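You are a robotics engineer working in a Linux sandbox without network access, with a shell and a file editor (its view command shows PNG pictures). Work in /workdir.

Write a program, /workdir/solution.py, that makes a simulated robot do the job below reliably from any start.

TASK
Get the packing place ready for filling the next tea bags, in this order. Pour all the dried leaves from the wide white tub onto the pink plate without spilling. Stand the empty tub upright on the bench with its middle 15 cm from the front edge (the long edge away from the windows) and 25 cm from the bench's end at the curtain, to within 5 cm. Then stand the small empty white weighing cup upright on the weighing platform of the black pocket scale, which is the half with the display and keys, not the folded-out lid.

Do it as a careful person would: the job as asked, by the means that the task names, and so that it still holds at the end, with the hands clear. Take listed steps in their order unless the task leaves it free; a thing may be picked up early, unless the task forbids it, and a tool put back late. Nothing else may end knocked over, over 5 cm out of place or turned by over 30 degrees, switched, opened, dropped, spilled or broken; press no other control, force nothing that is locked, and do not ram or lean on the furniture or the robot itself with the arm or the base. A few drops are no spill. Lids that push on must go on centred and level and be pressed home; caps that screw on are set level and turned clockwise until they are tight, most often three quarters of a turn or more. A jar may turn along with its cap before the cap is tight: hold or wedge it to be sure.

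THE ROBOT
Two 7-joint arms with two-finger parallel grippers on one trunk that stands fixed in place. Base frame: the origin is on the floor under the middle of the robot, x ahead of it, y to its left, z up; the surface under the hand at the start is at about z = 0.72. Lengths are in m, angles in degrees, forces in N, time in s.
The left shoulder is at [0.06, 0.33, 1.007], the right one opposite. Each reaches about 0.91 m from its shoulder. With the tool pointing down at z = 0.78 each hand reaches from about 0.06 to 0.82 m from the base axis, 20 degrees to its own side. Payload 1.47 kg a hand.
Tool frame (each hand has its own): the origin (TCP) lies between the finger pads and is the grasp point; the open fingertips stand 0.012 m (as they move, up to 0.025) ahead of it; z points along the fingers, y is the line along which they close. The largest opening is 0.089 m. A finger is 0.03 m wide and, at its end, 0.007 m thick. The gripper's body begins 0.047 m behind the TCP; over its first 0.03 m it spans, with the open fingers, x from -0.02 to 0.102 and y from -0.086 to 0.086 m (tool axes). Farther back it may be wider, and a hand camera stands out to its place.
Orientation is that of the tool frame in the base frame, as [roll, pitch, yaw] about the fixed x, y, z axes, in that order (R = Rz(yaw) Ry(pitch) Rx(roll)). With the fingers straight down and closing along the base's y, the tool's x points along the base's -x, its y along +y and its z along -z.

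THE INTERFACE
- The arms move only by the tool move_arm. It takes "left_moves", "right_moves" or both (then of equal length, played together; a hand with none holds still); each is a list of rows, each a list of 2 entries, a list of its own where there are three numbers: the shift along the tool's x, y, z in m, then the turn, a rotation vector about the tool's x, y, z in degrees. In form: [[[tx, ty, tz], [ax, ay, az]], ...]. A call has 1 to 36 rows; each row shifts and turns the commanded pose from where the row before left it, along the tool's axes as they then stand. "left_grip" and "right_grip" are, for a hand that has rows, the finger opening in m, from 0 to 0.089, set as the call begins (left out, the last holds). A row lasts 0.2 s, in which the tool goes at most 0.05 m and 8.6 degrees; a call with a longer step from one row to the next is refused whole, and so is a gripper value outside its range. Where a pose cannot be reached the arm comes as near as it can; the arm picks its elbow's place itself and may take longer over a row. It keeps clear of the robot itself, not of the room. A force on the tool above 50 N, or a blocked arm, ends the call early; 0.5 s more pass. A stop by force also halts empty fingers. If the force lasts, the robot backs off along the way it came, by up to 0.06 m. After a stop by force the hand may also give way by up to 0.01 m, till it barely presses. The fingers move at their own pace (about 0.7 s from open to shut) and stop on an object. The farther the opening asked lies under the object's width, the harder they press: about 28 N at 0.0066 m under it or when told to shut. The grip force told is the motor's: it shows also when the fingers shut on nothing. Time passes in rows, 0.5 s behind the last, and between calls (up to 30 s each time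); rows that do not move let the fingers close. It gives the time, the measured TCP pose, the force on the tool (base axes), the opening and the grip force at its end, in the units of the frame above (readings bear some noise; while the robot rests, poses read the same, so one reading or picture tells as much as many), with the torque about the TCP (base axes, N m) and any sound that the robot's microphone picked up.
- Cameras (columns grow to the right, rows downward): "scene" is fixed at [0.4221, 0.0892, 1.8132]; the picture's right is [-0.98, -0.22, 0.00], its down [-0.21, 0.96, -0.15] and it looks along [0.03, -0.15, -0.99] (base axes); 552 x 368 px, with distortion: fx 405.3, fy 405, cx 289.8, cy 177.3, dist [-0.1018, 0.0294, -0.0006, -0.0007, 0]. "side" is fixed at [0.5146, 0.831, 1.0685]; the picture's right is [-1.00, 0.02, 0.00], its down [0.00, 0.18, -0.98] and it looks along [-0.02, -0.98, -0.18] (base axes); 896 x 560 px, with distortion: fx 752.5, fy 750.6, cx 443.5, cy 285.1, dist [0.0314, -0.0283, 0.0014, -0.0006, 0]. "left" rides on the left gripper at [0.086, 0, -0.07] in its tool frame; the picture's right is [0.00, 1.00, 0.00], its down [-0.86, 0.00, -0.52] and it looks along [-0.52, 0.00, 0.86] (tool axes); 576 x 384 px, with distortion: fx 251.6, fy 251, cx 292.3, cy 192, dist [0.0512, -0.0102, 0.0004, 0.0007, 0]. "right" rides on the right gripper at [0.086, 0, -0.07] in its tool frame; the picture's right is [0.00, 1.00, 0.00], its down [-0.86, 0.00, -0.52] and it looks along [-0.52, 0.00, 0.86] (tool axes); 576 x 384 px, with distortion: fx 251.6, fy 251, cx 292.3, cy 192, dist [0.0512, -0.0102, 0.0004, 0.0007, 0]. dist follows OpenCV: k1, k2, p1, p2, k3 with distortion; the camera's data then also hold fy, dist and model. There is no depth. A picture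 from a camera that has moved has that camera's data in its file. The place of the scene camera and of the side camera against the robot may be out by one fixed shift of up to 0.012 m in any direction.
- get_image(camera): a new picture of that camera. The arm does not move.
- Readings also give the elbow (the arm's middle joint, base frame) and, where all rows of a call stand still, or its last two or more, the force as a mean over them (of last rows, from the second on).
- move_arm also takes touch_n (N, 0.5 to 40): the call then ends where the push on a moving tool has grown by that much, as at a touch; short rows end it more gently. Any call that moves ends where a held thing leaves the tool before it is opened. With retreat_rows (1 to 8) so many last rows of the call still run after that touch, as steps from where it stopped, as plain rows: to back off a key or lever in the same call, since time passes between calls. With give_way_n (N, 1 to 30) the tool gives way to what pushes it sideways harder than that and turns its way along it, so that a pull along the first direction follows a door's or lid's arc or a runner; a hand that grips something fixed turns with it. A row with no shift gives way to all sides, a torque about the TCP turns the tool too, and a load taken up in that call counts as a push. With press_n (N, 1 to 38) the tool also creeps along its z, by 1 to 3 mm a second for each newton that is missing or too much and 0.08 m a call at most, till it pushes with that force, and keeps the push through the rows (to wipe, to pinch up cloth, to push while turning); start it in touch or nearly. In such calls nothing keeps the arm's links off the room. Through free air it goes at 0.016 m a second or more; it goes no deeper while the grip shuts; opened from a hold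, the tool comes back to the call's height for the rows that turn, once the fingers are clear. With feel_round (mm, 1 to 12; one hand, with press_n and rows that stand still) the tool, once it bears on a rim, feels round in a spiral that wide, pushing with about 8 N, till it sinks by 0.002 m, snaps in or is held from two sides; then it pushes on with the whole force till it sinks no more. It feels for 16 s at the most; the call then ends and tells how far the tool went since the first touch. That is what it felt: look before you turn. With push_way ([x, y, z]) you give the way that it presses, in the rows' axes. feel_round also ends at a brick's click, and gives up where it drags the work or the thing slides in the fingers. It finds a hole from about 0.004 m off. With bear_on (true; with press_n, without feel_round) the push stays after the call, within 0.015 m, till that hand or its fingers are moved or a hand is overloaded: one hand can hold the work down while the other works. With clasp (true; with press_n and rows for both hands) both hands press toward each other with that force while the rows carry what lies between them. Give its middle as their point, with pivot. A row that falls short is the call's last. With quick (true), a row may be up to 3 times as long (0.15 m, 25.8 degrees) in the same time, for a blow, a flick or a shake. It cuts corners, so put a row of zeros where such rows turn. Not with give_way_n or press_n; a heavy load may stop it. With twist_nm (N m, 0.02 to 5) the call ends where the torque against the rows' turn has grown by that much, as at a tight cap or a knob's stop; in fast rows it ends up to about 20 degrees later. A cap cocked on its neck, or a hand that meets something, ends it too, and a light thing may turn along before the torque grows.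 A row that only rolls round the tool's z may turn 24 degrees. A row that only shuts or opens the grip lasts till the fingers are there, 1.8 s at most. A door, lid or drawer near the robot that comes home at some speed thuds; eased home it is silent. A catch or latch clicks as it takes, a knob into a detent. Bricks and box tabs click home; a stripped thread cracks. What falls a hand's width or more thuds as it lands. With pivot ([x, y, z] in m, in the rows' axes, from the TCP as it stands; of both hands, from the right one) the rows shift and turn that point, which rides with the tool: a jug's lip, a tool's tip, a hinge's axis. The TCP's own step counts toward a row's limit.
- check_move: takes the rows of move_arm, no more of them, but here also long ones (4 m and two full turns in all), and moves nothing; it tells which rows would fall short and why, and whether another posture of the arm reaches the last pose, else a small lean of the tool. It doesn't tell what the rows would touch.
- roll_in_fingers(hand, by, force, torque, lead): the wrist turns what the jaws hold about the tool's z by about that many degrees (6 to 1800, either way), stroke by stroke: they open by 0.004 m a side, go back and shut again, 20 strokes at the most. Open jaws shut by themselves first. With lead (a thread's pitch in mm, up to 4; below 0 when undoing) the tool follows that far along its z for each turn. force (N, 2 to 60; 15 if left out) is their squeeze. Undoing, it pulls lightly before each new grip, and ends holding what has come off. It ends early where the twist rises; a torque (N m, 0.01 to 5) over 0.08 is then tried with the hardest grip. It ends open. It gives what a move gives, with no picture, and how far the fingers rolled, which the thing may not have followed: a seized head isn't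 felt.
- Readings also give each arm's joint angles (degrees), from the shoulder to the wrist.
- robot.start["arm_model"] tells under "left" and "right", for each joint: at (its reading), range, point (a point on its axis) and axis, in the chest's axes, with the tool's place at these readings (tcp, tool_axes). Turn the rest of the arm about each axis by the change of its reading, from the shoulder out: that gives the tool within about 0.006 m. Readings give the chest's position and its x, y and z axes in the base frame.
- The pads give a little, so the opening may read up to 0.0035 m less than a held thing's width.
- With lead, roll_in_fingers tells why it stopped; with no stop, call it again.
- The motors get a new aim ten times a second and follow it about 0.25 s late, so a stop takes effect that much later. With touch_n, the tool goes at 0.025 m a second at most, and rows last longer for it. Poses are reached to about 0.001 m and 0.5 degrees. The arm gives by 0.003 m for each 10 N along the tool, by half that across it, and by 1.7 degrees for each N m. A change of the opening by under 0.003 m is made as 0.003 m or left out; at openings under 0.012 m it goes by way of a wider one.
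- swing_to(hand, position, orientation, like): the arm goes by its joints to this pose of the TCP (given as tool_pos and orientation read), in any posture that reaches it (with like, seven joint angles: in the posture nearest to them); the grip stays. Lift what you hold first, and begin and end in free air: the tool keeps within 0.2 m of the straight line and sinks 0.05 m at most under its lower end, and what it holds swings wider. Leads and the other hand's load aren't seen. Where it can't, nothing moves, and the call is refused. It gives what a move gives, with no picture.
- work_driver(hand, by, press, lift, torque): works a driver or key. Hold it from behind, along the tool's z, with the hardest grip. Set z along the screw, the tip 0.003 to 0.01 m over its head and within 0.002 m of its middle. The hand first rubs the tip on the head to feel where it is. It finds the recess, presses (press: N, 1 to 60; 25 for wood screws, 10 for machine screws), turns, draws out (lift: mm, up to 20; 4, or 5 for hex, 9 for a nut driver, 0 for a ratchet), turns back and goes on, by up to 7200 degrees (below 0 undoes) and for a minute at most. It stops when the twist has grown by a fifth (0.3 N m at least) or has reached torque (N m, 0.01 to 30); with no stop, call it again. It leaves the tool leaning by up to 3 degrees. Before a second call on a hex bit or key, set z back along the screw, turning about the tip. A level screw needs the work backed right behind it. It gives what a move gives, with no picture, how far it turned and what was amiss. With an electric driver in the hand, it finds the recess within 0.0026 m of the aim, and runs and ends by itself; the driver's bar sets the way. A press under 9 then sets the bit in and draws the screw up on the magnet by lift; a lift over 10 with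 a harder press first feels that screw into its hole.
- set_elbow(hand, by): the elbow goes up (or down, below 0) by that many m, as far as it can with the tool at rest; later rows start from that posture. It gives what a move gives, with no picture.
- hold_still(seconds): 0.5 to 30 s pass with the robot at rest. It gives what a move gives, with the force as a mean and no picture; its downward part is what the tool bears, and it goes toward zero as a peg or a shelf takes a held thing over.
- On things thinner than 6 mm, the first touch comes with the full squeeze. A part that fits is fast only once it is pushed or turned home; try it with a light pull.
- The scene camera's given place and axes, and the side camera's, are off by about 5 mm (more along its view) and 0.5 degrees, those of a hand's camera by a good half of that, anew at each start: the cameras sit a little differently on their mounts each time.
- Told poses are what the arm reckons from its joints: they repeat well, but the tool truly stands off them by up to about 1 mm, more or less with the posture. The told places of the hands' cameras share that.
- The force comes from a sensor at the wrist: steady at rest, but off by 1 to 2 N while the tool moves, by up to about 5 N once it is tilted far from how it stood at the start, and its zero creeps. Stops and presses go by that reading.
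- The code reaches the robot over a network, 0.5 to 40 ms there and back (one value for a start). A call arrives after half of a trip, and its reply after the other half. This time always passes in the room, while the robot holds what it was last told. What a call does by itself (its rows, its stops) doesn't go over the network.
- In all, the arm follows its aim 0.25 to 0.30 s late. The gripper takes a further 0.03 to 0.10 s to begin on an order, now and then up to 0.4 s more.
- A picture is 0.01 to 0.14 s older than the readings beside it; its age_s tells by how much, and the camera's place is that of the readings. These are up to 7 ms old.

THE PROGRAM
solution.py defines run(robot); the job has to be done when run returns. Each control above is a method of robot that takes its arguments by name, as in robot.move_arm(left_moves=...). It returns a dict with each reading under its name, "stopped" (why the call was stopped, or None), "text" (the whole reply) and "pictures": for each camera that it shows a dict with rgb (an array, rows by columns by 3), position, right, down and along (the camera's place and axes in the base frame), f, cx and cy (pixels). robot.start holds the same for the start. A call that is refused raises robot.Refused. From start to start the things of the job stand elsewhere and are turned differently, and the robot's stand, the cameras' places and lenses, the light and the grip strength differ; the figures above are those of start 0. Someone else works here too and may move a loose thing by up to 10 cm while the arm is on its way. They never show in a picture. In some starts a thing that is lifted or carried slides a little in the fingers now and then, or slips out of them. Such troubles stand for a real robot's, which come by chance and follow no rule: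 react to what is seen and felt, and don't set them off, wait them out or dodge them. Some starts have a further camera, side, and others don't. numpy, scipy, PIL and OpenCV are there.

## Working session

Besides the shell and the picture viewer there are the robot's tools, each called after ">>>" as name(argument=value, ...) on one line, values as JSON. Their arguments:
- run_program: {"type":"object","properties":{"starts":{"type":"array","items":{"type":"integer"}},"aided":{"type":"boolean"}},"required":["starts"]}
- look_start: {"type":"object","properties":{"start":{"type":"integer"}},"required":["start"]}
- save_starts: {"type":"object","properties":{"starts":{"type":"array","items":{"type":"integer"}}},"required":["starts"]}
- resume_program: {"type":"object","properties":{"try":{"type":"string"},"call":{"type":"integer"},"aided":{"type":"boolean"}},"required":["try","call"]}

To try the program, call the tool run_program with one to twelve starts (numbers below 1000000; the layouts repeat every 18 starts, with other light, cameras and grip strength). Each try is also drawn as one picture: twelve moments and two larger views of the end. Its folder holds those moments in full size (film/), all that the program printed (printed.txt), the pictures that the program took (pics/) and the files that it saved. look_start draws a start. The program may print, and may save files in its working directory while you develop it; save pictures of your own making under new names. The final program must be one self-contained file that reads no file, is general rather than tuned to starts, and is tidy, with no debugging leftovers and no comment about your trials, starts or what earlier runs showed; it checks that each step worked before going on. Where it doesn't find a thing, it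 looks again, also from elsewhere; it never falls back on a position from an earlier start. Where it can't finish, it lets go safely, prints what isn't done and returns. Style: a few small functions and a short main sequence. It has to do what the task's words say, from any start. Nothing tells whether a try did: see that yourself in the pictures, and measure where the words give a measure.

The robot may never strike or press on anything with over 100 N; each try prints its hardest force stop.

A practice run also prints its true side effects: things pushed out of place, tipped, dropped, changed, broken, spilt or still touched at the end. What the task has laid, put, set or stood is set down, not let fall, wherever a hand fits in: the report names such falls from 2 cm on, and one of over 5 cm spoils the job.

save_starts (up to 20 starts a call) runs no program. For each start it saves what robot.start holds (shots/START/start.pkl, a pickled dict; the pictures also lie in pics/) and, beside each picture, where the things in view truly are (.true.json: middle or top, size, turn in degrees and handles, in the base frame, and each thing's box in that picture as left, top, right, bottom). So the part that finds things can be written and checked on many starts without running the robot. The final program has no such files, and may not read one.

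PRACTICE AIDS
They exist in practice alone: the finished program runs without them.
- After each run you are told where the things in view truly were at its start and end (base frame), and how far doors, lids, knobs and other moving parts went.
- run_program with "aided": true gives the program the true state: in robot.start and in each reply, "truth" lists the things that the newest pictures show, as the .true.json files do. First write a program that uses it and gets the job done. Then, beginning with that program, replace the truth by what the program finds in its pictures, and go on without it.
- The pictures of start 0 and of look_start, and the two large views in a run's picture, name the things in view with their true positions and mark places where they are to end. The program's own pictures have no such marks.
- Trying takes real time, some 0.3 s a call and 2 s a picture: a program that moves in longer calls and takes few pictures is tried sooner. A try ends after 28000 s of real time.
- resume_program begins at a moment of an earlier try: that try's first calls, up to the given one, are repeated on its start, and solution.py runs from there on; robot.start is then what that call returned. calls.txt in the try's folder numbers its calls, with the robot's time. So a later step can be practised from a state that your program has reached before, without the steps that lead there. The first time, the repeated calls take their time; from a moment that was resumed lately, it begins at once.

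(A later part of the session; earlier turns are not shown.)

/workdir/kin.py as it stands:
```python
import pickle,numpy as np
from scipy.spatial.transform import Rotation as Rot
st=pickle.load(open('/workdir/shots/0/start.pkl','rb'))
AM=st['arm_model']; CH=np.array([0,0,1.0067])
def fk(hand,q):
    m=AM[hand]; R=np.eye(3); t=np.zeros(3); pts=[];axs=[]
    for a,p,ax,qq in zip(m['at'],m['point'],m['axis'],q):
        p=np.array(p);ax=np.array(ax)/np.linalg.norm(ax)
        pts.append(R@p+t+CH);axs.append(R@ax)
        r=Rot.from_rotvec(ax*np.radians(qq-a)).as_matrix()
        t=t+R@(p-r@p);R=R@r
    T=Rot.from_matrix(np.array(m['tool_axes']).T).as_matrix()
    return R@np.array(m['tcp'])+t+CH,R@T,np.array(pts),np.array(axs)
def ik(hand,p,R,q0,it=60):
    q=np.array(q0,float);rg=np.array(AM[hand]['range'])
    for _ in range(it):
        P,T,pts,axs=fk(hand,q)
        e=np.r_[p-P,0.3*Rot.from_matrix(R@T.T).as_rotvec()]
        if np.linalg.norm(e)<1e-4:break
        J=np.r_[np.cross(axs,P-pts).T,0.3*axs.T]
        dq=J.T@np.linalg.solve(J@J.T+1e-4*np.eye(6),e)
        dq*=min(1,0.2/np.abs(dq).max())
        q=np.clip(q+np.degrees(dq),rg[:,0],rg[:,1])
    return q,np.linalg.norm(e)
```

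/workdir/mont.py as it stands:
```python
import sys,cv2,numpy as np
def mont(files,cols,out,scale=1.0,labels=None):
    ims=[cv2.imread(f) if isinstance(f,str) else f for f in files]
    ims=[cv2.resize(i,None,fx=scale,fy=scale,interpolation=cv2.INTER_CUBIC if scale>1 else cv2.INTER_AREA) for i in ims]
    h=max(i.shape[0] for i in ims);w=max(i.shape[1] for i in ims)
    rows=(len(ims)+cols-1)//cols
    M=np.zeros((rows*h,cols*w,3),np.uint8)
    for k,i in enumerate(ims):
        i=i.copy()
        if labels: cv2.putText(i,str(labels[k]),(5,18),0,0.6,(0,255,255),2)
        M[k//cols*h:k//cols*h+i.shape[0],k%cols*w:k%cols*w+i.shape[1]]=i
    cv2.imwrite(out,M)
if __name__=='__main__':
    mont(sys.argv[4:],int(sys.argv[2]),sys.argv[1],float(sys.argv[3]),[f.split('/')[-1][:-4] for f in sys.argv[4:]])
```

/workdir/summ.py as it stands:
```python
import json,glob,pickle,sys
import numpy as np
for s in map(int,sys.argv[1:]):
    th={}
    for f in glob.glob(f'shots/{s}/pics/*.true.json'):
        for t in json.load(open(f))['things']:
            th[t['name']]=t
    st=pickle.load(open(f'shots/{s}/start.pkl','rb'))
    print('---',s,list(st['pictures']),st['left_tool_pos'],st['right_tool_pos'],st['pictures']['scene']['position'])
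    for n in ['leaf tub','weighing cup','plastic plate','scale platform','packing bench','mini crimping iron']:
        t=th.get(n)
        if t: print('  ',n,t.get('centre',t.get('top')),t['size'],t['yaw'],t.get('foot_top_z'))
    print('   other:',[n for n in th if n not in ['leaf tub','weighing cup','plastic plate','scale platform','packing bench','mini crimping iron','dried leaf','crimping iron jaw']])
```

```bash
cd /workdir; python3 summ.py 18 19 28 31 46 49 1000 1003 | grep -v -e iron -e other; python3 -c "
from mont import mont
L=[18,19,20,21,28,31,46,49,1000]
mont([f'shots/{s}/pics/000_scene.png' for s in L],3,'v/a.png',1,L)
"
```

```text
--- 18 ['scene', 'right', 'left', 'side'] [0.438, 0.1499, 1.0577] [0.4031, -0.2269, 1.0355] [0.8447 0.0697 2.1345]
   leaf tub [0.476, 0.033, 0.748] [0.118, 0.118, 0.056] 121.0 [0.72, 0.776]
   weighing cup [0.355, -0.223, 0.738] [0.058, 0.058, 0.036] -98.0 [0.72, 0.756]
   plastic plate [0.815, 0.01, 0.734] [0.262, 0.262, 0.02] -90.0 [0.723, 0.744]
   scale platform [0.789, -0.178, 0.74] [0.052, 0.058] 14.0 None
   packing bench [0.635, -0.31, 0.72] [1.3, 0.7] -90.0 None
--- 19 ['scene', 'right', 'left', 'side'] [0.4798, 0.116, 1.0406] [0.3836, -0.2584, 1.1217] [ 0.2018 -0.341   1.7555]
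   leaf tub [0.302, -0.174, 0.748] [0.118, 0.118, 0.056] -25.0 [0.72, 0.776]
   weighing cup [0.417, -0.399, 0.738] [0.058, 0.058, 0.036] -146.0 [0.72, 0.756]
   plastic plate [0.765, 0.01, 0.734] [0.262, 0.262, 0.02] -90.0 [0.723, 0.744]
   scale platform [0.751, -0.189, 0.74] [0.052, 0.058] -31.0 None
   packing bench [0.585, -0.31, 0.72] [1.3, 0.7] -90.0 None
--- 28 ['scene', 'right', 'left', 'side'] [0.3671, 0.1376, 1.1187] [0.4007, -0.2318, 1.0331] [ 0.694  -0.1214  1.8483]
   leaf tub [0.404, 0.044, 0.748] [0.118, 0.118, 0.056] 17.0 [0.72, 0.776]
   weighing cup [0.49, -0.243, 0.738] [0.058, 0.058, 0.036] -45.0 [0.72, 0.756]
   plastic plate [0.815, 0.06, 0.734] [0.262, 0.262, 0.02] -90.0 [0.723, 0.744]
   scale platform [0.922, -0.229, 0.74] [0.052, 0.058] 18.0 None
   packing bench [0.635, -0.26, 0.72] [1.3, 0.7] -90.0 None
--- 31 ['scene', 'right', 'left', 'side'] [0.4025, 0.2289, 1.0359] [0.3813, -0.0884, 1.1143] [0.6904 0.2966 1.7966]
   leaf tub [0.469, 0.138, 0.748] [0.118, 0.118, 0.056] -12.0 [0.72, 0.776]
   weighing cup [0.393, -0.103, 0.738] [0.058, 0.058, 0.036] -169.0 [0.72, 0.756]
   plastic plate [0.865, 0.11, 0.734] [0.262, 0.262, 0.02] -90.0 [0.723, 0.744]
   scale platform [0.593, -0.045, 0.737] [0.052, 0.058] 119.0 None
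   packing bench [0.685, -0.21, 0.72] [1.3, 0.7] -90.0 None
--- 46 ['scene', 'right', 'left', 'side'] [0.4293, 0.1727, 1.0741] [0.4313, -0.1682, 1.0757] [ 0.8058 -0.291   1.7933]
   leaf tub [0.404, 0.044, 0.748] [0.118, 0.118, 0.056] 17.0 [0.72, 0.776]
   weighing cup [0.49, -0.243, 0.738] [0.058, 0.058, 0.036] -45.0 [0.72, 0.756]
   plastic plate [0.815, 0.06, 0.734] [0.262, 0.262, 0.02] -90.0 [0.723, 0.744]
   scale platform [0.922, -0.229, 0.74] [0.052, 0.058] 18.0 None
   packing bench [0.635, -0.26, 0.72] [1.3, 0.7] -90.0 None
--- 49 ['scene', 'right', 'left', 'side'] [0.4636, 0.2755, 1.0226] [0.4486, -0.1115, 1.0577] [0.3678 0.0505 1.8187]
   leaf tub [0.469, 0.138, 0.748] [0.118, 0.118, 0.056] -12.0 [0.72, 0.776]
   weighing cup [0.393, -0.103, 0.738] [0.058, 0.058, 0.036] -169.0 [0.72, 0.756]
   plastic plate [0.865, 0.11, 0.734] [0.262, 0.262, 0.02] -90.0 [0.723, 0.744]
   scale platform [0.593, -0.045, 0.737] [0.052, 0.058] 119.0 None
   packing bench [0.685, -0.21, 0.72] [1.3, 0.7] -90.0 None
--- 1000 ['scene', 'right', 'left', 'side'] [0.3753, 0.1093, 1.075] [0.4094, -0.2166, 1.084] [ 0.7583 -0.0465  1.8392]
   leaf tub [0.404, 0.044, 0.748] [0.118, 0.118, 0.056] 17.0 [0.72, 0.776]
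   weighing cup [0.49, -0.243, 0.738] [0.058, 0.058, 0.036] -45.0 [0.72, 0.756]
   plastic plate [0.815, 0.06, 0.734] [0.262, 0.262, 0.02] -90.0 [0.723, 0.744]
   scale platform [0.922, -0.229, 0.74] [0.052, 0.058] 18.0 None
   packing bench [0.635, -0.26, 0.72] [1.3, 0.7] -90.0 None
--- 1003 ['scene', 'right', 'left', 'side'] [0.4425, 0.3063, 1.0336] [0.3781, -0.1021, 1.1111] [0.6564 0.3262 1.8092]
   leaf tub [0.469, 0.138, 0.748] [0.118, 0.118, 0.056] -12.0 [0.72, 0.776]
   weighing cup [0.393, -0.103, 0.738] [0.058, 0.058, 0.036] -169.0 [0.72, 0.756]
   plastic plate [0.865, 0.11, 0.734] [0.262, 0.262, 0.02] -90.0 [0.723, 0.744]
   scale platform [0.593, -0.045, 0.737] [0.052, 0.058] 119.0 None
   packing bench [0.685, -0.21, 0.72] [1.3, 0.7] -90.0 None
```

View /workdir/v/a.png

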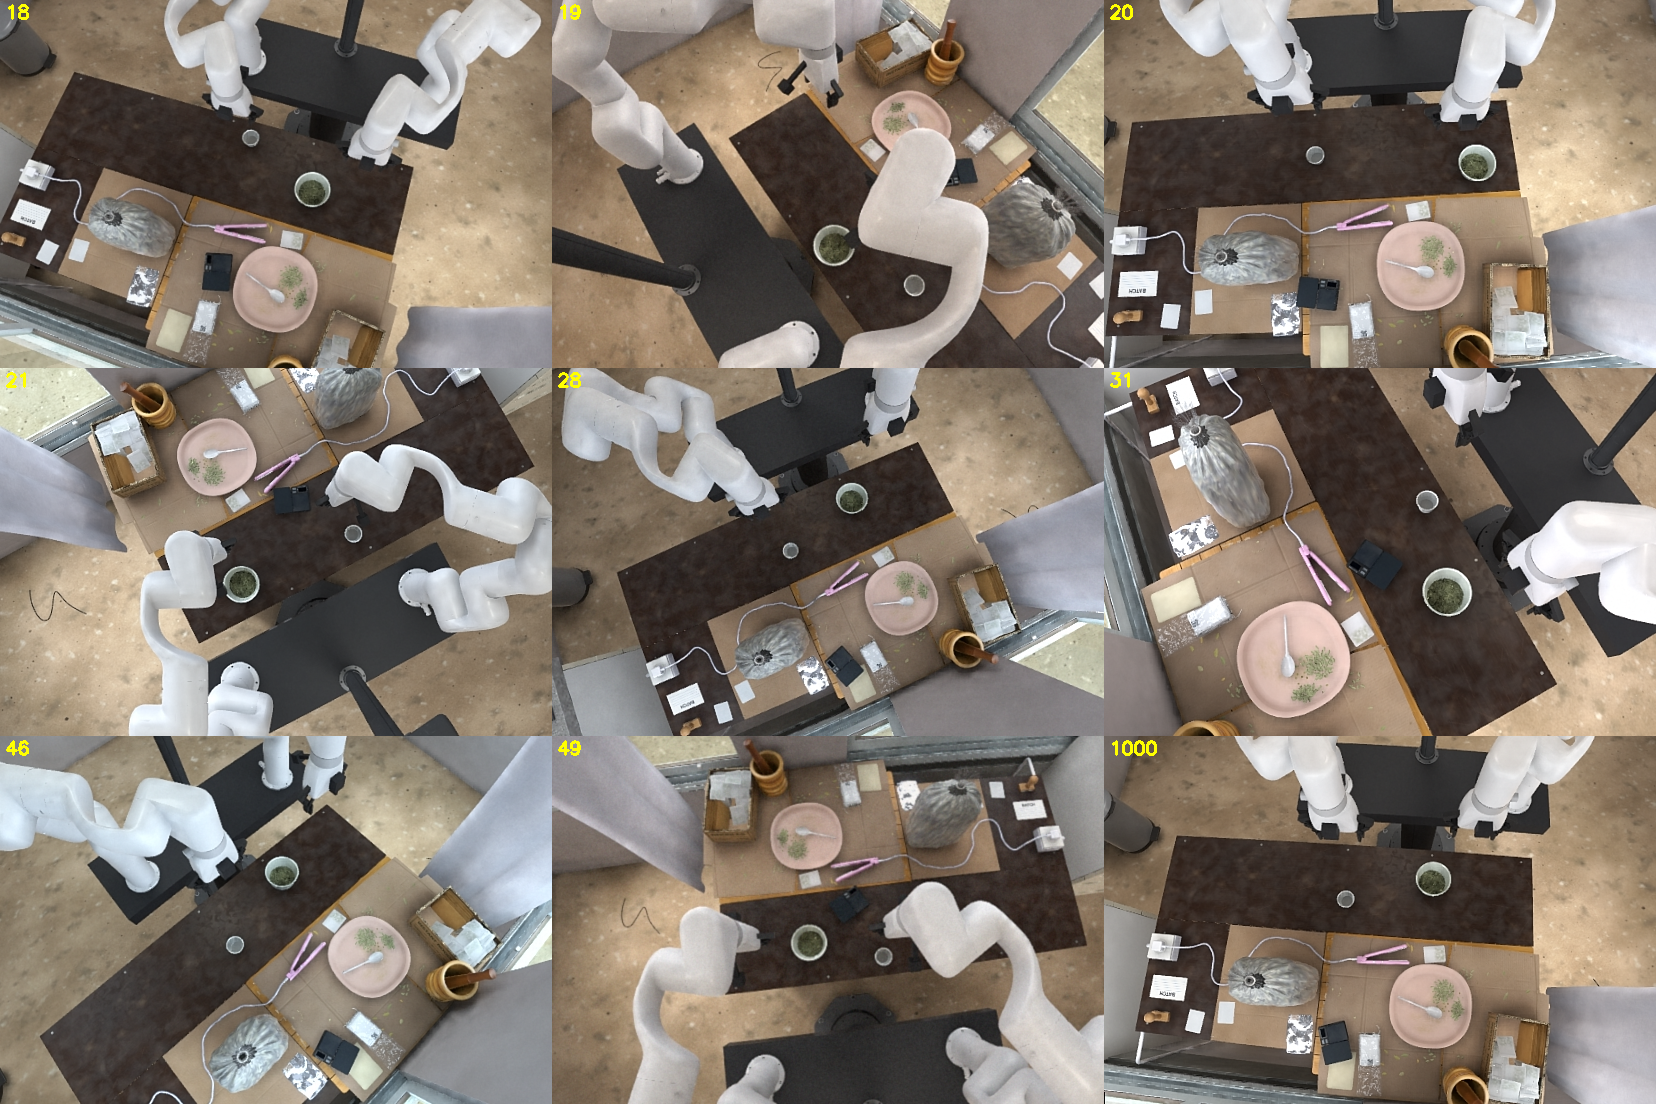

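```bash
cd /workdir; cat > devlib.py <<'E'
import numpy as np, cv2, pickle, json
from scipy.spatial.transform import Rotation as Rot
np.set_printoptions(precision=4,suppress=True,linewidth=170)
UP=np.array([0,0,1.])
def unit(v): v=np.asarray(v,float); return v/np.linalg.norm(v)
def heading(a): return np.array([np.cos(np.radians(a)),np.sin(np.radians(a)),0])
def turn(axis,deg): return Rot.from_rotvec(unit(axis)*np.radians(deg)).as_matrix()
DOWN=np.diag([-1.,1,-1])
def frame(R,p):
    T=np.eye(4);T[:3,:3]=R;T[:3,3]=p;return T
class Arm:
    def __init__(s,robot,hand): s.robot,s.hand,s.r=robot,hand,robot.start
    def pose(s): return frame(Rot.from_euler('xyz',s.r[s.hand+'_orientation'],degrees=True).as_matrix(),s.r[s.hand+'_tool_pos'])
    def rows(s,poses,step=0.04,ang=7.):
        cur=s.pose();rows=[]
        for T in poses:
            rv=Rot.from_matrix(cur[:3,:3].T@T[:3,:3]).as_rotvec(degrees=True)
            d=T[:3,3]-cur[:3,3]
            n=int(max(1,np.ceil(np.linalg.norm(d)/step),np.ceil(np.linalg.norm(rv)/ang)))
            R=cur[:3,:3]
            for i in range(n):
                rows.append([(R.T@d/n).tolist(),(rv/n).tolist()])
                R=R@Rot.from_rotvec(rv/n,degrees=True).as_matrix()
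            cur=T
        return rows
    def go(s,*poses,grip=None,step=0.04,ang=7.,**kw):
        rows=s.rows(poses,step,ang)
        for i in range(0,len(rows),36):
            a={s.hand+'_moves':rows[i:i+36],**kw}
            if grip is not None:a[s.hand+'_grip']=grip
            s.r=s.robot.move_arm(**a)
            if s.r['stopped']: break
        s.log(poses[-1]);return s.r
    def grip(s,w):
        s.r=s.robot.move_arm(**{s.hand+'_moves':[[[0,0,0],[0,0,0]]],s.hand+'_grip':w});s.log(s.pose());return s.r
    def check(s,*poses):
        return s.robot.check_move(**{s.hand+'_moves':s.rows(poses,1,90)})
    def log(s,T):
        h=s.hand;r=s.r;P=s.pose()
        print(f"t{r['time']:.1f} {h} p{P[:3,3]} err{(P[:3,3]-T[:3,3])*1000} {np.degrees(Rot.from_matrix(P[:3,:3].T@T[:3,:3]).magnitude()):.1f}deg q{r[h+'_joint angles']} F{r[h+'_wrist_force']} w{r[h+'_gripper_width']} g{r[h+'_grasp_force']} {r['stopped'] or ''}")
def truth(r):
    return {t['name']:t for t in r['truth']} if isinstance(r['truth'],list) else r['truth']
E
cat > e1.py <<'E'
def run(robot):
    print(robot.start['truth'])
    th=truth(robot.start)
    L=Arm(robot,'left');Rr=Arm(robot,'right')
    tub=np.array(th['leaf tub']['centre']);tub[2]=0.72
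    plate=np.array(th['plastic plate']['centre'])
    az=-50;u=heading(az);side=np.cross(UP,u)
    R=turn(side,10)@turn(UP,az+90)@DOWN
    print(R)
    G=frame(R,tub+u*0.0565+UP*0.055)
    T0=frame(np.eye(3),tub)
    hold=np.linalg.inv(T0)@G
    pre=G.copy();pre[:3,3]-=0.07*R[:,2]
    Rr.go(frame(DOWN,[0.35,-0.35,1.05]))
    r=L.go(pre,grip=0.035);print(r['text'],r.keys(),r['pictures'].keys())
    r=robot.get_image(camera='left');print(r['text'],r.keys())
    L.go(G,step=0.02)
    L.grip(0.0)
    robot.get_image(camera='left');robot.get_image(camera='side')
    L.go(frame(R,G[:3,3]+UP*0.05),step=0.015)
    robot.get_image(camera='left');robot.get_image(camera='side')
    lip=-u*0.059+UP*0.056
    def tubpose(tilt,at):
        Rt=turn(side,-tilt)
        return frame(Rt,at-Rt@lip)
    at=plate-u*0.03;at[2]=0.83
    P=[tubpose(30,at-heading(-15)*0.15)@hold,tubpose(45,at)@hold]
    print(L.check(*P)['text'])
    L.go(*P,step=0.02,ang=4)
    for t in range(50,130,10):
        robot.get_image(camera='left');robot.get_image(camera='side')
        at[2]=np.interp(t,[45,90,130],[0.83,0.79,0.81])
        r=L.go(tubpose(t,at)@hold,ang=3)
        if r['stopped']:break
    robot.get_image(camera='left');robot.get_image(camera='side');r=robot.get_image(camera='scene')
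    print(r.get('truth'))
E
cat devlib.py e1.py > solution.py
```

```text
(no output)
```

>>> run_program(starts=[0], aided=true)

```text
start 0: the program ran to its end; ended at 24 s after 39 calls; force stops 0; side effects: leaf tub tipped; leaf tub is still touched; picture: runs/003_start0/film.png
truly, at the start (base frame, m): leaf tub middle [0.476, 0.033, 0.748], turned 121.0 degrees; plastic plate middle [0.815, 0.01, 0.734], turned -90.0 degrees; packing bench top [0.635, -0.31, 0.72], turned -90.0 degrees; weighing cup middle [0.355, -0.223, 0.738], turned -98.0 degrees; scale platform top [0.789, -0.178, 0.74], turned 14.0 degrees; crimping iron jaw middle [0.651, -0.143, 0.735], turned to 16.0 degrees (shut 16.0, open 0.0); dried leaf middle [0.624, -0.074, 0.724], turned 45.0 degrees; dried leaf middle [0.636, -0.062, 0.724], turned 8.0 degrees; mini crimping iron middle [0.682, -0.162, 0.735], turned 93.0 degrees
truly, at the end (base frame, m): leaf tub middle [0.801, 0.025, 0.871], turned -30.0 degrees; plastic plate middle [0.815, 0.01, 0.734], turned -90.0 degrees; packing bench top [0.635, -0.31, 0.72], turned -90.0 degrees; weighing cup middle [0.355, -0.223, 0.738], turned -98.0 degrees; scale platform top [0.789, -0.178, 0.74], turned 14.0 degrees; plastic spoon middle [0.819, -0.025, 0.73], turned 71.0 degrees; unsealed tea bag middle [0.649, 0.013, 0.725], its own corners [[0.671, 0.053, 0.726], [0.617, 0.046, 0.726], [0.627, -0.024, 0.725], [0.681, -0.016, 0.725]], 100% lying open; dried leaf middle [0.702, 0.194, 0.724], turned -15.0 degrees; dried leaf middle [0.636, -0.062, 0.724], turned 8.0 degrees; dried leaf middle [0.771, 0.254, 0.724], turned -28.0 degrees; dried leaf middle [0.695, 0.248, 0.724], turned 15.0 degrees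; stiff drawstring tea bag middle [0.954, 0.227, 0.768], turned -99.0 degrees; stiff drawstring tea bag middle [0.942, 0.223, 0.749], turned -97.0 degrees; mini crimping iron middle [0.682, -0.162, 0.735], turned 93.0 degrees; crimping iron jaw middle [0.651, -0.143, 0.735], turned to 16.0 degrees (shut 16.0, open 0.0); filled tea bag middle [0.925, 0.254, 0.748], its own corners [[0.895, 0.279, 0.73], [0.897, 0.224, 0.731], [0.952, 0.229, 0.772], [0.957, 0.282, 0.761]], 89% lying open
truly, parts that move: crimping iron jaw turns from 16 (shut) to 0 (open) degrees: 16 at the start, 16 to 16 on the way, 16 at the end; scale power key slides from 0 (shut) to 2 (open) mm: -0 at the start, -0 to -0 on the way, -0 at the end; scale lid turns from 0 (shut) to 180 (open) degrees: 180 at the start, 180 to 180 on the way, 180 at the end; scale tare key slides from 0 (shut) to 2 (open) mm: -0 at the start, -0 to -0 on the way, -0 at the end
.943]}, {'name': 'plastic plate', 'centre': [0.815, 0.01, 0.734], 'size': [0.262, 0.262, 0.02], 'yaw': -90.0, 'tilt': 0, 'foot_top_z': [0.723, 0.744]}, {'name': 'packing bench', 'top': [0.635, -0.31, 0.72], 'size': [1.3, 0.7], 'yaw': -90.0}, {'name': 'weighing cup', 'centre': [0.355, -0.223, 0.738], 'size': [0.058, 0.058, 0.036], 'yaw': -98.0, 'tilt': 0, 'foot_top_z': [0.72, 0.756]}, {'name': 'scale platform', 'top': [0.789, -0.178, 0.74], 'size': [0.052, 0.058], 'yaw': 14.0}, {'name': 'plastic spoon', 'centre': [0.819, -0.025, 0.73], 'size': [0.152, 0.033, 0.011], 'yaw': 71.0, 'tilt': 4, 'foot_top_z': [0.72, 0.741]}, {'name': 'unsealed tea bag', 'centre': [0.649, 0.013, 0.725], 'corners': [[0.681, -0.016, 0.725], [0.671, 0.053, 0.726], [0.617, 0.046, 0.726], [0.627, -0.024, 0.725]], 'top_z': 0.728, 'own_corners': [[0.671, 0.053, 0.726], [0.617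, 0.046, 0.726], [0.627, -0.024, 0.725], [0.681, -0.016, 0.725]], 'lies_open': 1.0}, {'name': 'dried leaf', 'centre': [0.702, 0.194, 0.724], 'size': [0.012, 0.005, 0.001], 'yaw': -15.0, 'tilt': 0, 'foot_top_z': [0.723, 0.725]}, {'name': 'dried leaf', 'centre': [0.636, -0.062, 0.724], 'size': [0.024, 0.006, 0.001], 'yaw': 8.0, 'tilt': 0, 'foot_top_z': [0.723, 0.725]}, {'name': 'dried leaf', 'centre': [0.771, 0.254, 0.724], 'size': [0.029, 0.009, 0.001], 'yaw': -28.0, 'tilt': 0, 'foot_top_z': [0.723, 0.725]}, {'name': 'dried leaf', 'centre': [0.695, 0.248, 0.724], 'size': [0.016, 0.007, 0.001], 'yaw': 15.0, 'tilt': 0, 'foot_top_z': [0.723, 0.725]}, {'name': 'stiff drawstring tea bag', 'centre': [0.954, 0.227, 0.768], 'size': [0.055, 0.07, 0.007], 'yaw': -99.0, 'tilt': 38, 'foot_top_z': [0.743, 0.793]}, {'name': 'stiff drawstring tea bag', 'centre': [0.942, 0.223, 0.749], 'size': [0.055, 0.07, 0.007], 'yaw': -97.0, 'tilt': 30, 'foot_top_z': [0.728, 0.769]}, {'name': 'mini crimping iron', 'centre': [0.682, -0.162, 0.735], 'size': [0.192, 0.024, 0.022], 'yaw': 93.0, 'tilt': 0, 'foot_top_z': [0.723, 0.746]}, {'name': 'crimping iron jaw', 'centre': [0.651, -0.143, 0.735], 'handles': [[0.65, -0.159, 0.735]], 'moves': 'turns', 'axis': [0.0, 0.0, 1.0], 'pivot': [0.682, -0.215, 0.735], 'now': 16.0, 'shut_open': [16.0, 0.0]}, {'name': 'filled tea bag', 'centre': [0.925, 0.254, 0.748], 'corners': [[0.952, 0.229, 0.772], [0.957, 0.282, 0.761], [0.895, 0.279, 0.73], [0.897, 0.224, 0.731]], 'top_z': 0.772, 'own_corners': [[0.895, 0.279, 0.73], [0.897, 0.224, 0.731], [0.952, 0.229, 0.772], [0.957, 0.282, 0.761]], 'lies_open': 0.89}]
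```

```bash
cd /workdir; ls runs/003_start0 runs/003_start0/*/ | grep -v json | tr '\n' ' '; cut -c1-260 runs/003_start0/printed.txt; head -12 runs/003_start0/calls.txt | cut -c1-200
```

```text
runs/003_start0: calls.txt film film.png pics printed.txt solution.py  runs/003_start0/film/: 00_0s.png 01_6s.png 02_6s.png 03_13s.png 04_13s.png 05_18s.png 06_18s.png 07_24s.png 08_24s.png 09_24s.png 10_24s.png 11_24s.png  runs/003_start0/pics/: 000_left.png 000_right.png 000_scene.png 000_side.png 003_left.png 007_left.png 008_side.png 010_left.png 011_side.png 015_left.png 016_side.png 018_left.png 019_side.png 021_left.png 022_side.png 025_left.png 026_side.png 028_left.png 029_side.png 031_left.png 032_side.png 034_left.png 035_side.png 038_left.png 039_side.png 041_left.png 042_side.png 043_scene.png [{'name': 'leaf tub', 'centre': [0.476, 0.033, 0.748], 'size': [0.118, 0.118, 0.056], 'yaw': 121.0, 'tilt': 0, 'foot_top_z': [0.72, 0.776]}, {'name': 'plastic plate', 'centre': [0.815, 0.01, 0.734], 'size': [0.262, 0.262, 0.02], 'yaw': -90.0, 'tilt': 0, 'foot_
[[-0.766  -0.633  -0.1116]
 [-0.6428  0.7544  0.133 ]
 [ 0.      0.1736 -0.9848]]
t1.8 right p[ 0.3497 -0.3504  1.0497] err[-0.3 -0.4 -0.3] 0.2deg q[62.6, -57.3, -40.5, 133.1, -33.2, 95.7, -145.9] F[0.0, -0.1, 0.1] w0.0887 g0.1 
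t4.1 left p[ 0.5207 -0.02    0.8429] err[ 0.5692 -0.4069 -1.0365] 0.2deg q[55.2, 37.8, -22.8, 86.1, 12.0, 68.6, -109.5] F[0.5, -0.2, 0.1] w0.0348 g0.1 
time: 4.1
left_tool_pos: [0.5207, -0.02, 0.8429]
left_orientation: [170.1, 0.1, -139.8]
left_wrist_force: [0.5, -0.2, 0.1]
left_wrist_torque: [0.01, 0.06, 0.01]
left_gripper_width: 0.0348
left_grasp_force: 0.1
left_joint angles: [55.2, 37.8, -22.8, 86.1, 12.0, 68.6, -109.5]
left_elbow: [0.201, 0.163, 1.209]
right_tool_pos: [0.3501, -0.3501, 1.0497]
right_orientation: [-179.9, -0.2, 180.0]
right_wrist_force: [0.1, -0.1, 0.0]
right_wrist_torque: [0.0, 0.01, 0.0]
right_gripper_width: 0.0887
right_grasp_force: 0.1
right_joint angles: [62.7, -57.1, -40.5, 133.0, -33.2, 95.7, -145.9]
right_elbow: [-0.0129, -0.545, 1.1991]
left joints allow a turn about the tool's z of: [70.0, -310.0]
chest position: [0.0002, -0.0001, 1.0067]
chest axes: [[1.0, -0.0001, -0.0001], [0.0001, 1.0, 0.0001], [0.0001, -0.0001, 1.0]] dict_keys(['stopped', 'text', 'time', 'left_tool_pos', 'left_orientation', 'left_wrist_force', 'left_wrist_torque', 'left_gripper_width', 'left_grasp_force', 'left_joint angle
taken dict_keys(['stopped', 'text', 'taken', 'truth', 'pictures'])
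t5.5 left p[ 0.5115 -0.01    0.7757] err[-0.8175  0.2815  0.7   ] 0.1deg q[54.3, 41.0, -20.5, 92.5, 12.9, 59.1, -110.3] F[0.0, 0.1, 0.1] w0.0348 g0.1 
t6.7 left p[ 0.5116 -0.0102  0.7777] err[0. 0. 0.] 0.0deg q[54.2, 41.2, -20.5, 91.7, 12.6, 60.2, -110.5] F[-0.2, -0.1, 3.4] w0.0081 g28.3 
t8.1 left p[ 0.5119 -0.0092  0.8226] err[-0.4175  1.0815 -2.4   ] 0.2deg q[55.6, 36.7, -22.6, 91.6, 12.3, 64.2, -110.2] F[-0.2, 0.1, -0.8] w0.0075 g27.9 
left hand would fall short: row 2 (row 2: the arm is stretched; short by 0.045 m and 5.0 degrees; no clear posture reaches the last pose from here)
t12.7 left p[ 0.8053 -0.0205  0.9059] err[-43.3679   9.6238  -5.0637] 4.4deg q[23.2, 75.9, -9.5, 17.4, 25.7, 60.7, -124.1] F[0.2, 0.3, -0.3] w0.0075 g27.6 
t14.5 left p[ 0.8134 -0.0215  0.9063] err[-30.5306   2.9781  -7.0909] 7.0deg q[22.9, 73.4, -6.6, 23.1, 25.1, 55.6, -126.2] F[0.1, 0.0, -0.3] w0.0075 g28.1 
t16.3 left p[ 0.8337 -0.0125  0.9162] err[ 0.306  -0.5789  0.0074] 0.2deg q[16.9, 60.5, 8.4, 52.5, 37.5, 28.0, -149.3] F[0.1, -0.1, -0.2] w0.0075 g27.3 
t17.8 left p[0.8217 0.0024 0.916 ] err[-0.0126  0.3998  0.0297] 0.1deg q[3.5, 57.3, 30.7, 67.4, 46.5, 13.0, -172.4] F[-0.1, -0.3, -0.3] w0.0075 g28.1 
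t19.3 left p[0.8093 0.0171 0.9126] err[0.0586 0.2371 0.1395] 0.3deg q[-17.6, 70.9, 64.0, 79.6, 21.9, -2.6, -175.8] F[0.1, 0.0, -0.4] w0.0075 g28.1 
t20.7 left p[0.7956 0.0312 0.9061] err[-0.7592 -1.0153  0.6   ] 0.5deg q[-27.9, 89.2, 79.8, 87.8, -0.3, -9.7, -176.5] F[0.2, 0.1, -0.2] w0.0075 g27.9 
t22.1 left p[0.7839 0.0481 0.9086] err[ 0.4426  0.509  -0.3189] 0.5deg q[-33.3, 105.1, 88.7, 91.7, -19.0, -8.9, -176.4] F[0.1, 0.2, -0.2] w0.0075 g28.2 
t23.5 left p[0.7737 0.0589 0.9111] err[ 2.7719 -3.6228  2.2235] 3.5deg q[-35.5, 117.3, 95.3, 93.1, -31.0, -4.6, -176.3] F[0.1, 0.0, -0.1] w0.0075 g27.7 
t24.4 left p[0.7725 0.0599 0.9115] err[ 13.3479 -16.657    5.9741] 13.6deg q[-35.9, 117.0, 95.0, 93.6, -31.0, -4.8, -176.1] F[0.1, 0.0, -0.1] w0.0075 g27.6 
[{'name': 'leaf tub', 'centre': [0.801, 0.025, 0.871], 'size': [0.118, 0.118, 0.056], 'yaw': -30.0, 'tilt': 112, 'foot_top_z': [0.799, 0.943]}, {'name': 'plastic plate', 'centre': [0.815, 0.01, 0.734], 'size': [0.262, 0.262, 0.02], 'yaw': -90.0, 'tilt': 0, 'fo
1 1.8 s move_arm
2 4.1 s move_arm
3 4.1 s get_image
4 5.5 s move_arm
5 6.7 s move_arm
6 6.7 s get_image
7 6.7 s get_image
8 8.1 s move_arm
9 8.1 s get_image
10 8.1 s get_image
11 8.1 s check_move
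12 12.7 s move_arm
```

View /workdir/runs/003_start0/film.png

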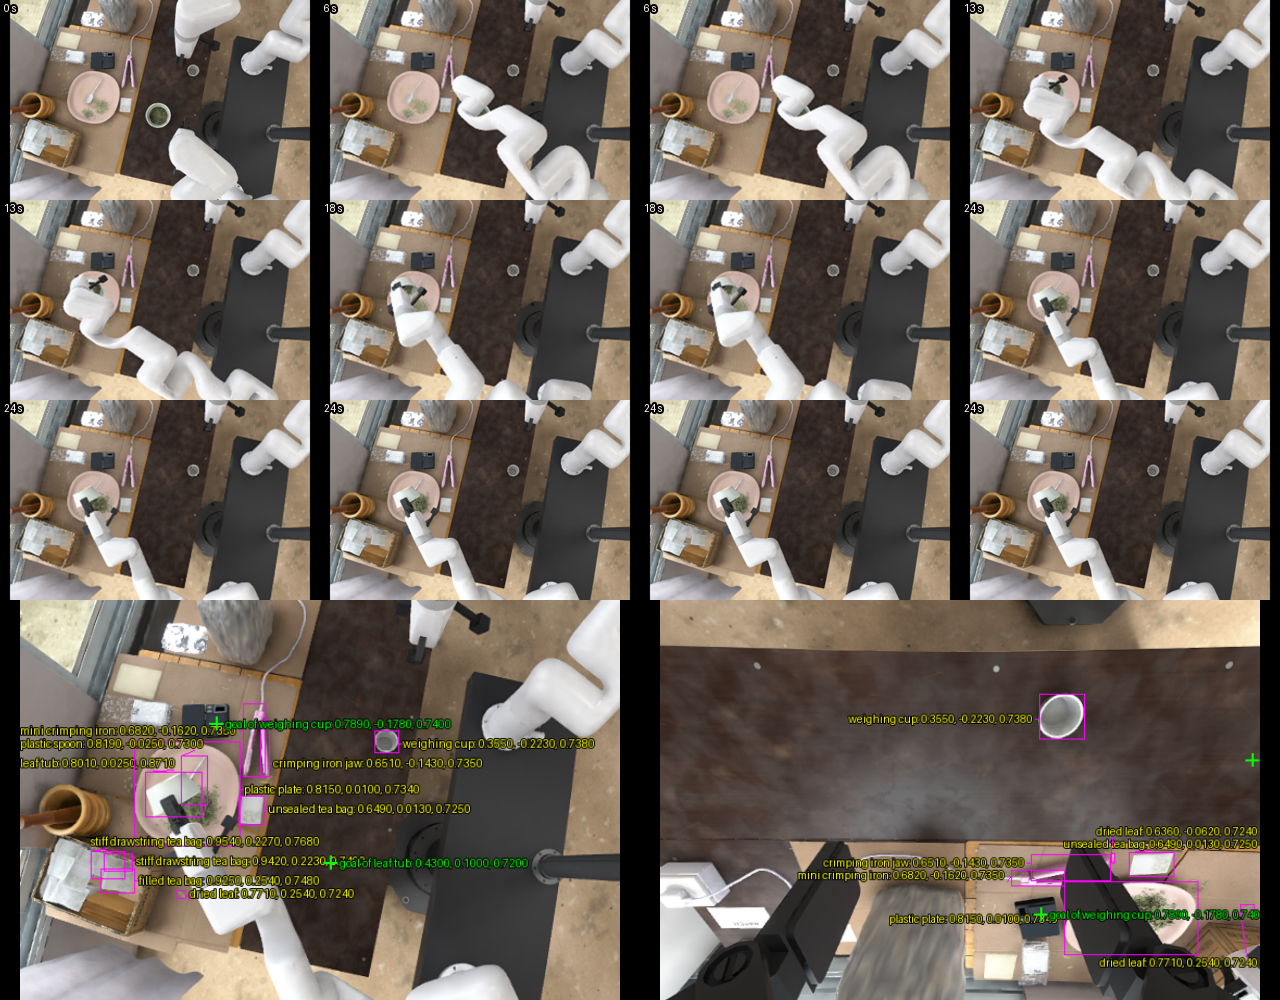

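```bash
cd /workdir; P=runs/003_start0/pics; python3 mont.py v/a.png 4 0.75 $P/0{03,07,10,15,18,21,25,28,31,34,38,41}_left.png; python3 -c "
from mont import *
import glob
fs=sorted(glob.glob('$P/*_side.png'))[1:]
mont([cv2.imread(f)[100:520,0:560] for f in fs],4,'v/b.png',0.75,[f[-12:] for f in fs])"
```

```text
(no output)
```

View /workdir/v/a.png

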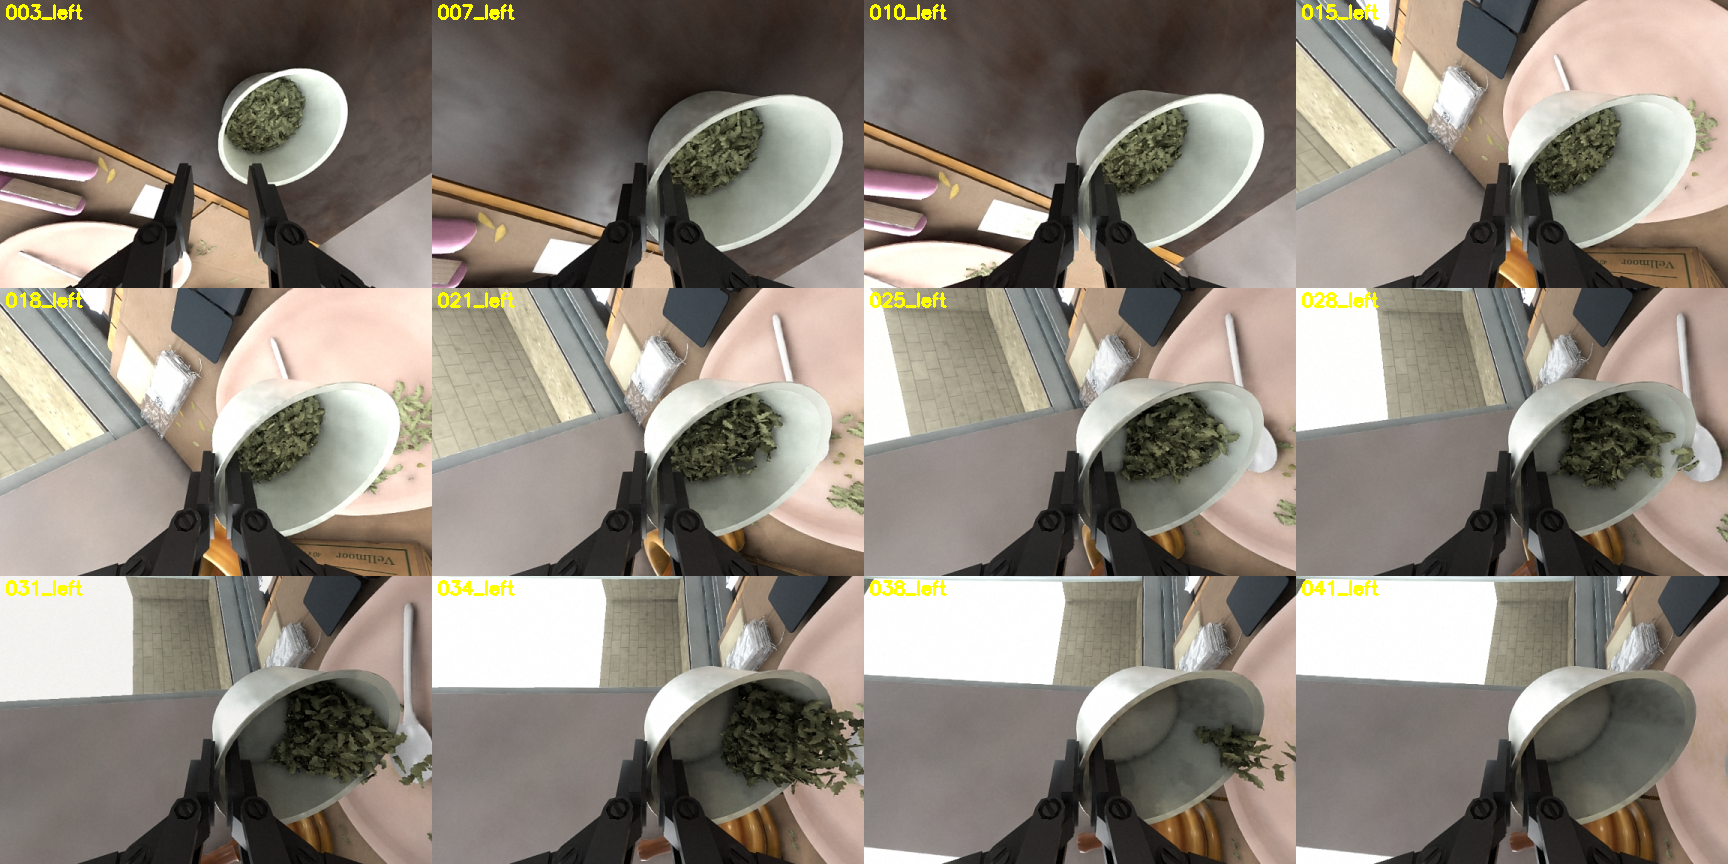

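View /workdir/v/b.png

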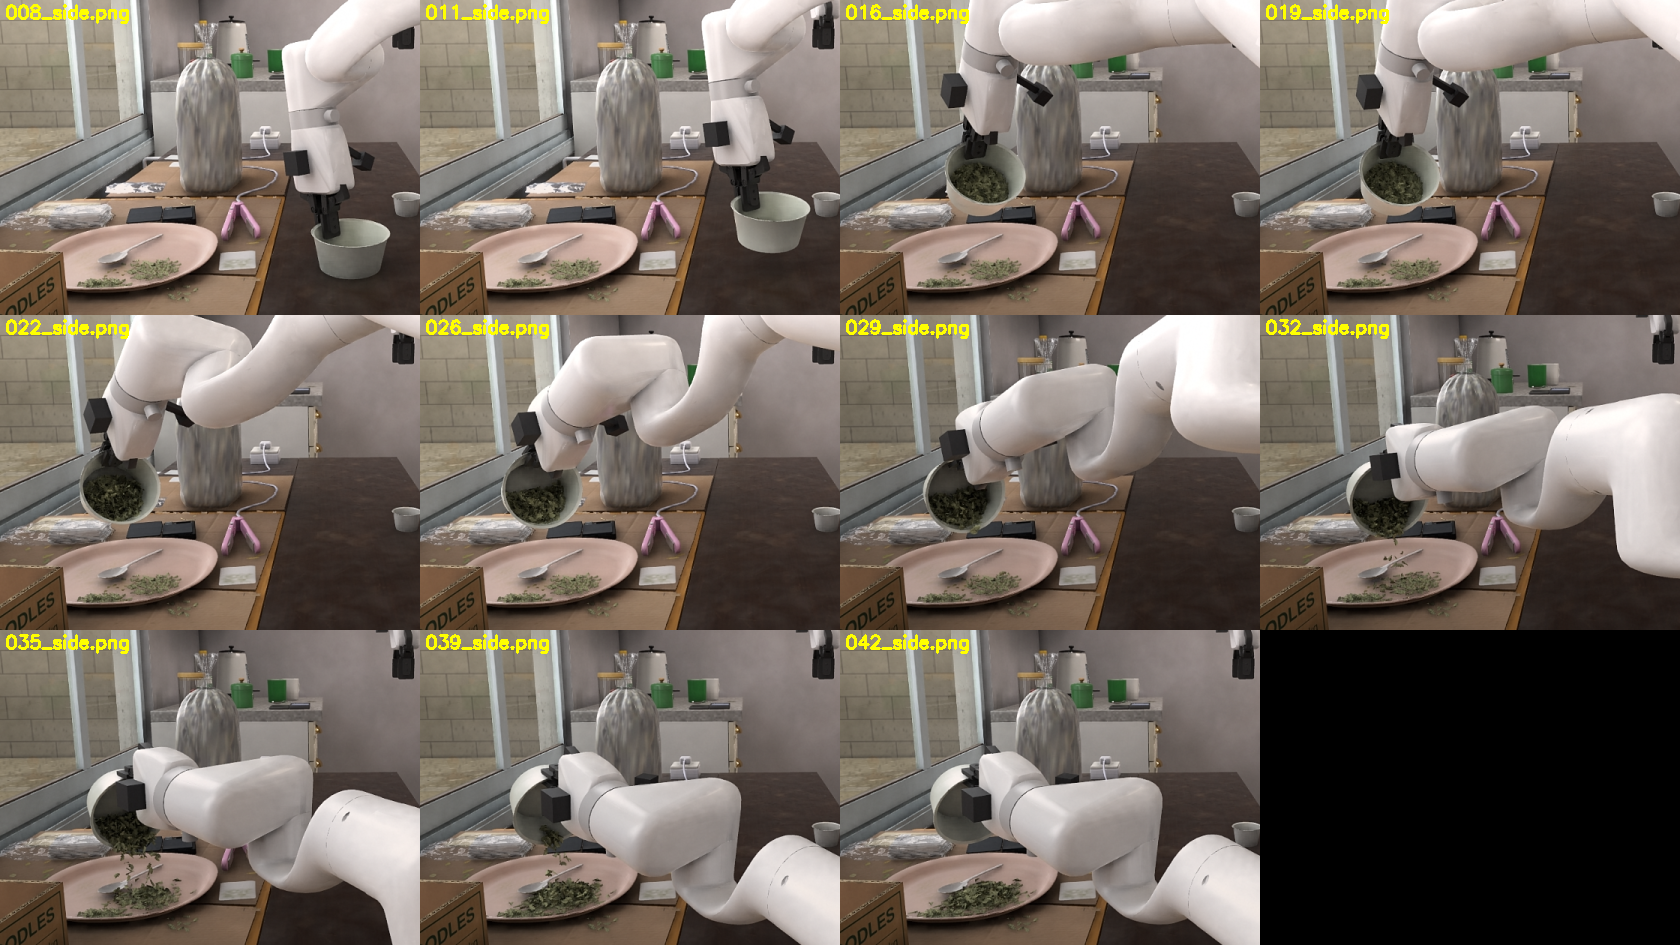

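```bash
cd /workdir; cat > sim.py <<'E'
from kin import *
from devlib import *
def follow(hand,q,poses,step=0.01,ang=2,W=None):
    q=np.array(q,float);out=[]
    P,T,_,_=fk(hand,q);cur=frame(T,P)
    for G in poses:
        rv=Rot.from_matrix(cur[:3,:3].T@G[:3,:3]).as_rotvec(degrees=True);d=G[:3,3]-cur[:3,3]
        n=int(max(1,np.ceil(np.linalg.norm(d)/step),np.ceil(np.linalg.norm(rv)/ang)))
        for i in range(1,n+1):
            q,e=ik(hand,cur[:3,3]+d*i/n,cur[:3,:3]@Rot.from_rotvec(rv*i/n,degrees=True).as_matrix(),q,it=8)
        cur=G;out.append((q.copy(),e))
    return out
if __name__=='__main__':
    import re
    qs=[st['left_joint angles']]
    for l in open('runs/003_start0/printed.txt'):
        m=re.match(r't[\d.]+ left .* q(\[.*?\])',l)
        if m: qs.append(eval(m.group(1)))
    for a,b in zip(qs,qs[1:]):
        P,T,pts,_=fk('left',b)
        print(np.round(follow('left',a,[frame(T,P)])[0][0],1),b,pts[3,2].round(3),pts[5,2].round(3))
E
python3 sim.py
```

```text
[  55.3   37.8  -22.9   86.1   12.1   68.6 -109.5] [55.2, 37.8, -22.8, 86.1, 12.0, 68.6, -109.5] 1.209 1.098
[  55.1   41.2  -21.6   92.5   13.7   59.2 -110.8] [54.3, 41.0, -20.5, 92.5, 12.9, 59.1, -110.3] 1.196 1.03
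[  54.2   41.2  -20.5   91.7   12.6   60.2 -110.5] [54.2, 41.2, -20.5, 91.7, 12.6, 60.2, -110.5] 1.195 1.033
[  54.8   36.5  -21.6   91.7   11.6   64.1 -109.8] [55.6, 36.7, -22.6, 91.6, 12.3, 64.2, -110.2] 1.213 1.077
[  24.9   70.5  -11.9   27.5   29.1   56.8 -126.7] [23.2, 75.9, -9.5, 17.4, 25.7, 60.7, -124.1] 1.028 1.086
[  22.9   74.8   -8.1   20.5   26.5   56.8 -126. ] [22.9, 73.4, -6.6, 23.1, 25.1, 55.6, -126.2] 1.04 1.079
[  18.5   60.4    5.    52.1   41.5   29.  -150.8] [16.9, 60.5, 8.4, 52.5, 37.5, 28.0, -149.3] 1.106 1.045
[   5.4   56.6   27.5   66.8   51.1   14.3 -174.7] [3.5, 57.3, 30.7, 67.4, 46.5, 13.0, -172.4] 1.127 1.03
[ -17.7   71.    64.    79.7   21.1   -2.7 -175. ] [-17.6, 70.9, 64.0, 79.6, 21.9, -2.6, -175.8] 1.081 0.992
[ -27.9   89.2   79.6   87.8   -1.8   -9.7 -175. ] [-27.9, 89.2, 79.8, 87.8, -0.3, -9.7, -176.5] 1.001 0.943
[ -33.3  105.2   88.5   91.6  -20.4   -8.9 -175. ] [-33.3, 105.1, 88.7, 91.7, -19.0, -8.9, -176.4] 0.929 0.904
[ -35.4  117.5   95.3   92.9  -32.5   -4.5 -175. ] [-35.5, 117.3, 95.3, 93.1, -31.0, -4.6, -176.3] 0.877 0.878
[ -35.8  117.2   95.    93.4  -32.2   -4.7 -175. ] [-35.9, 117.0, 95.0, 93.6, -31.0, -4.8, -176.1] 0.878 0.879
```

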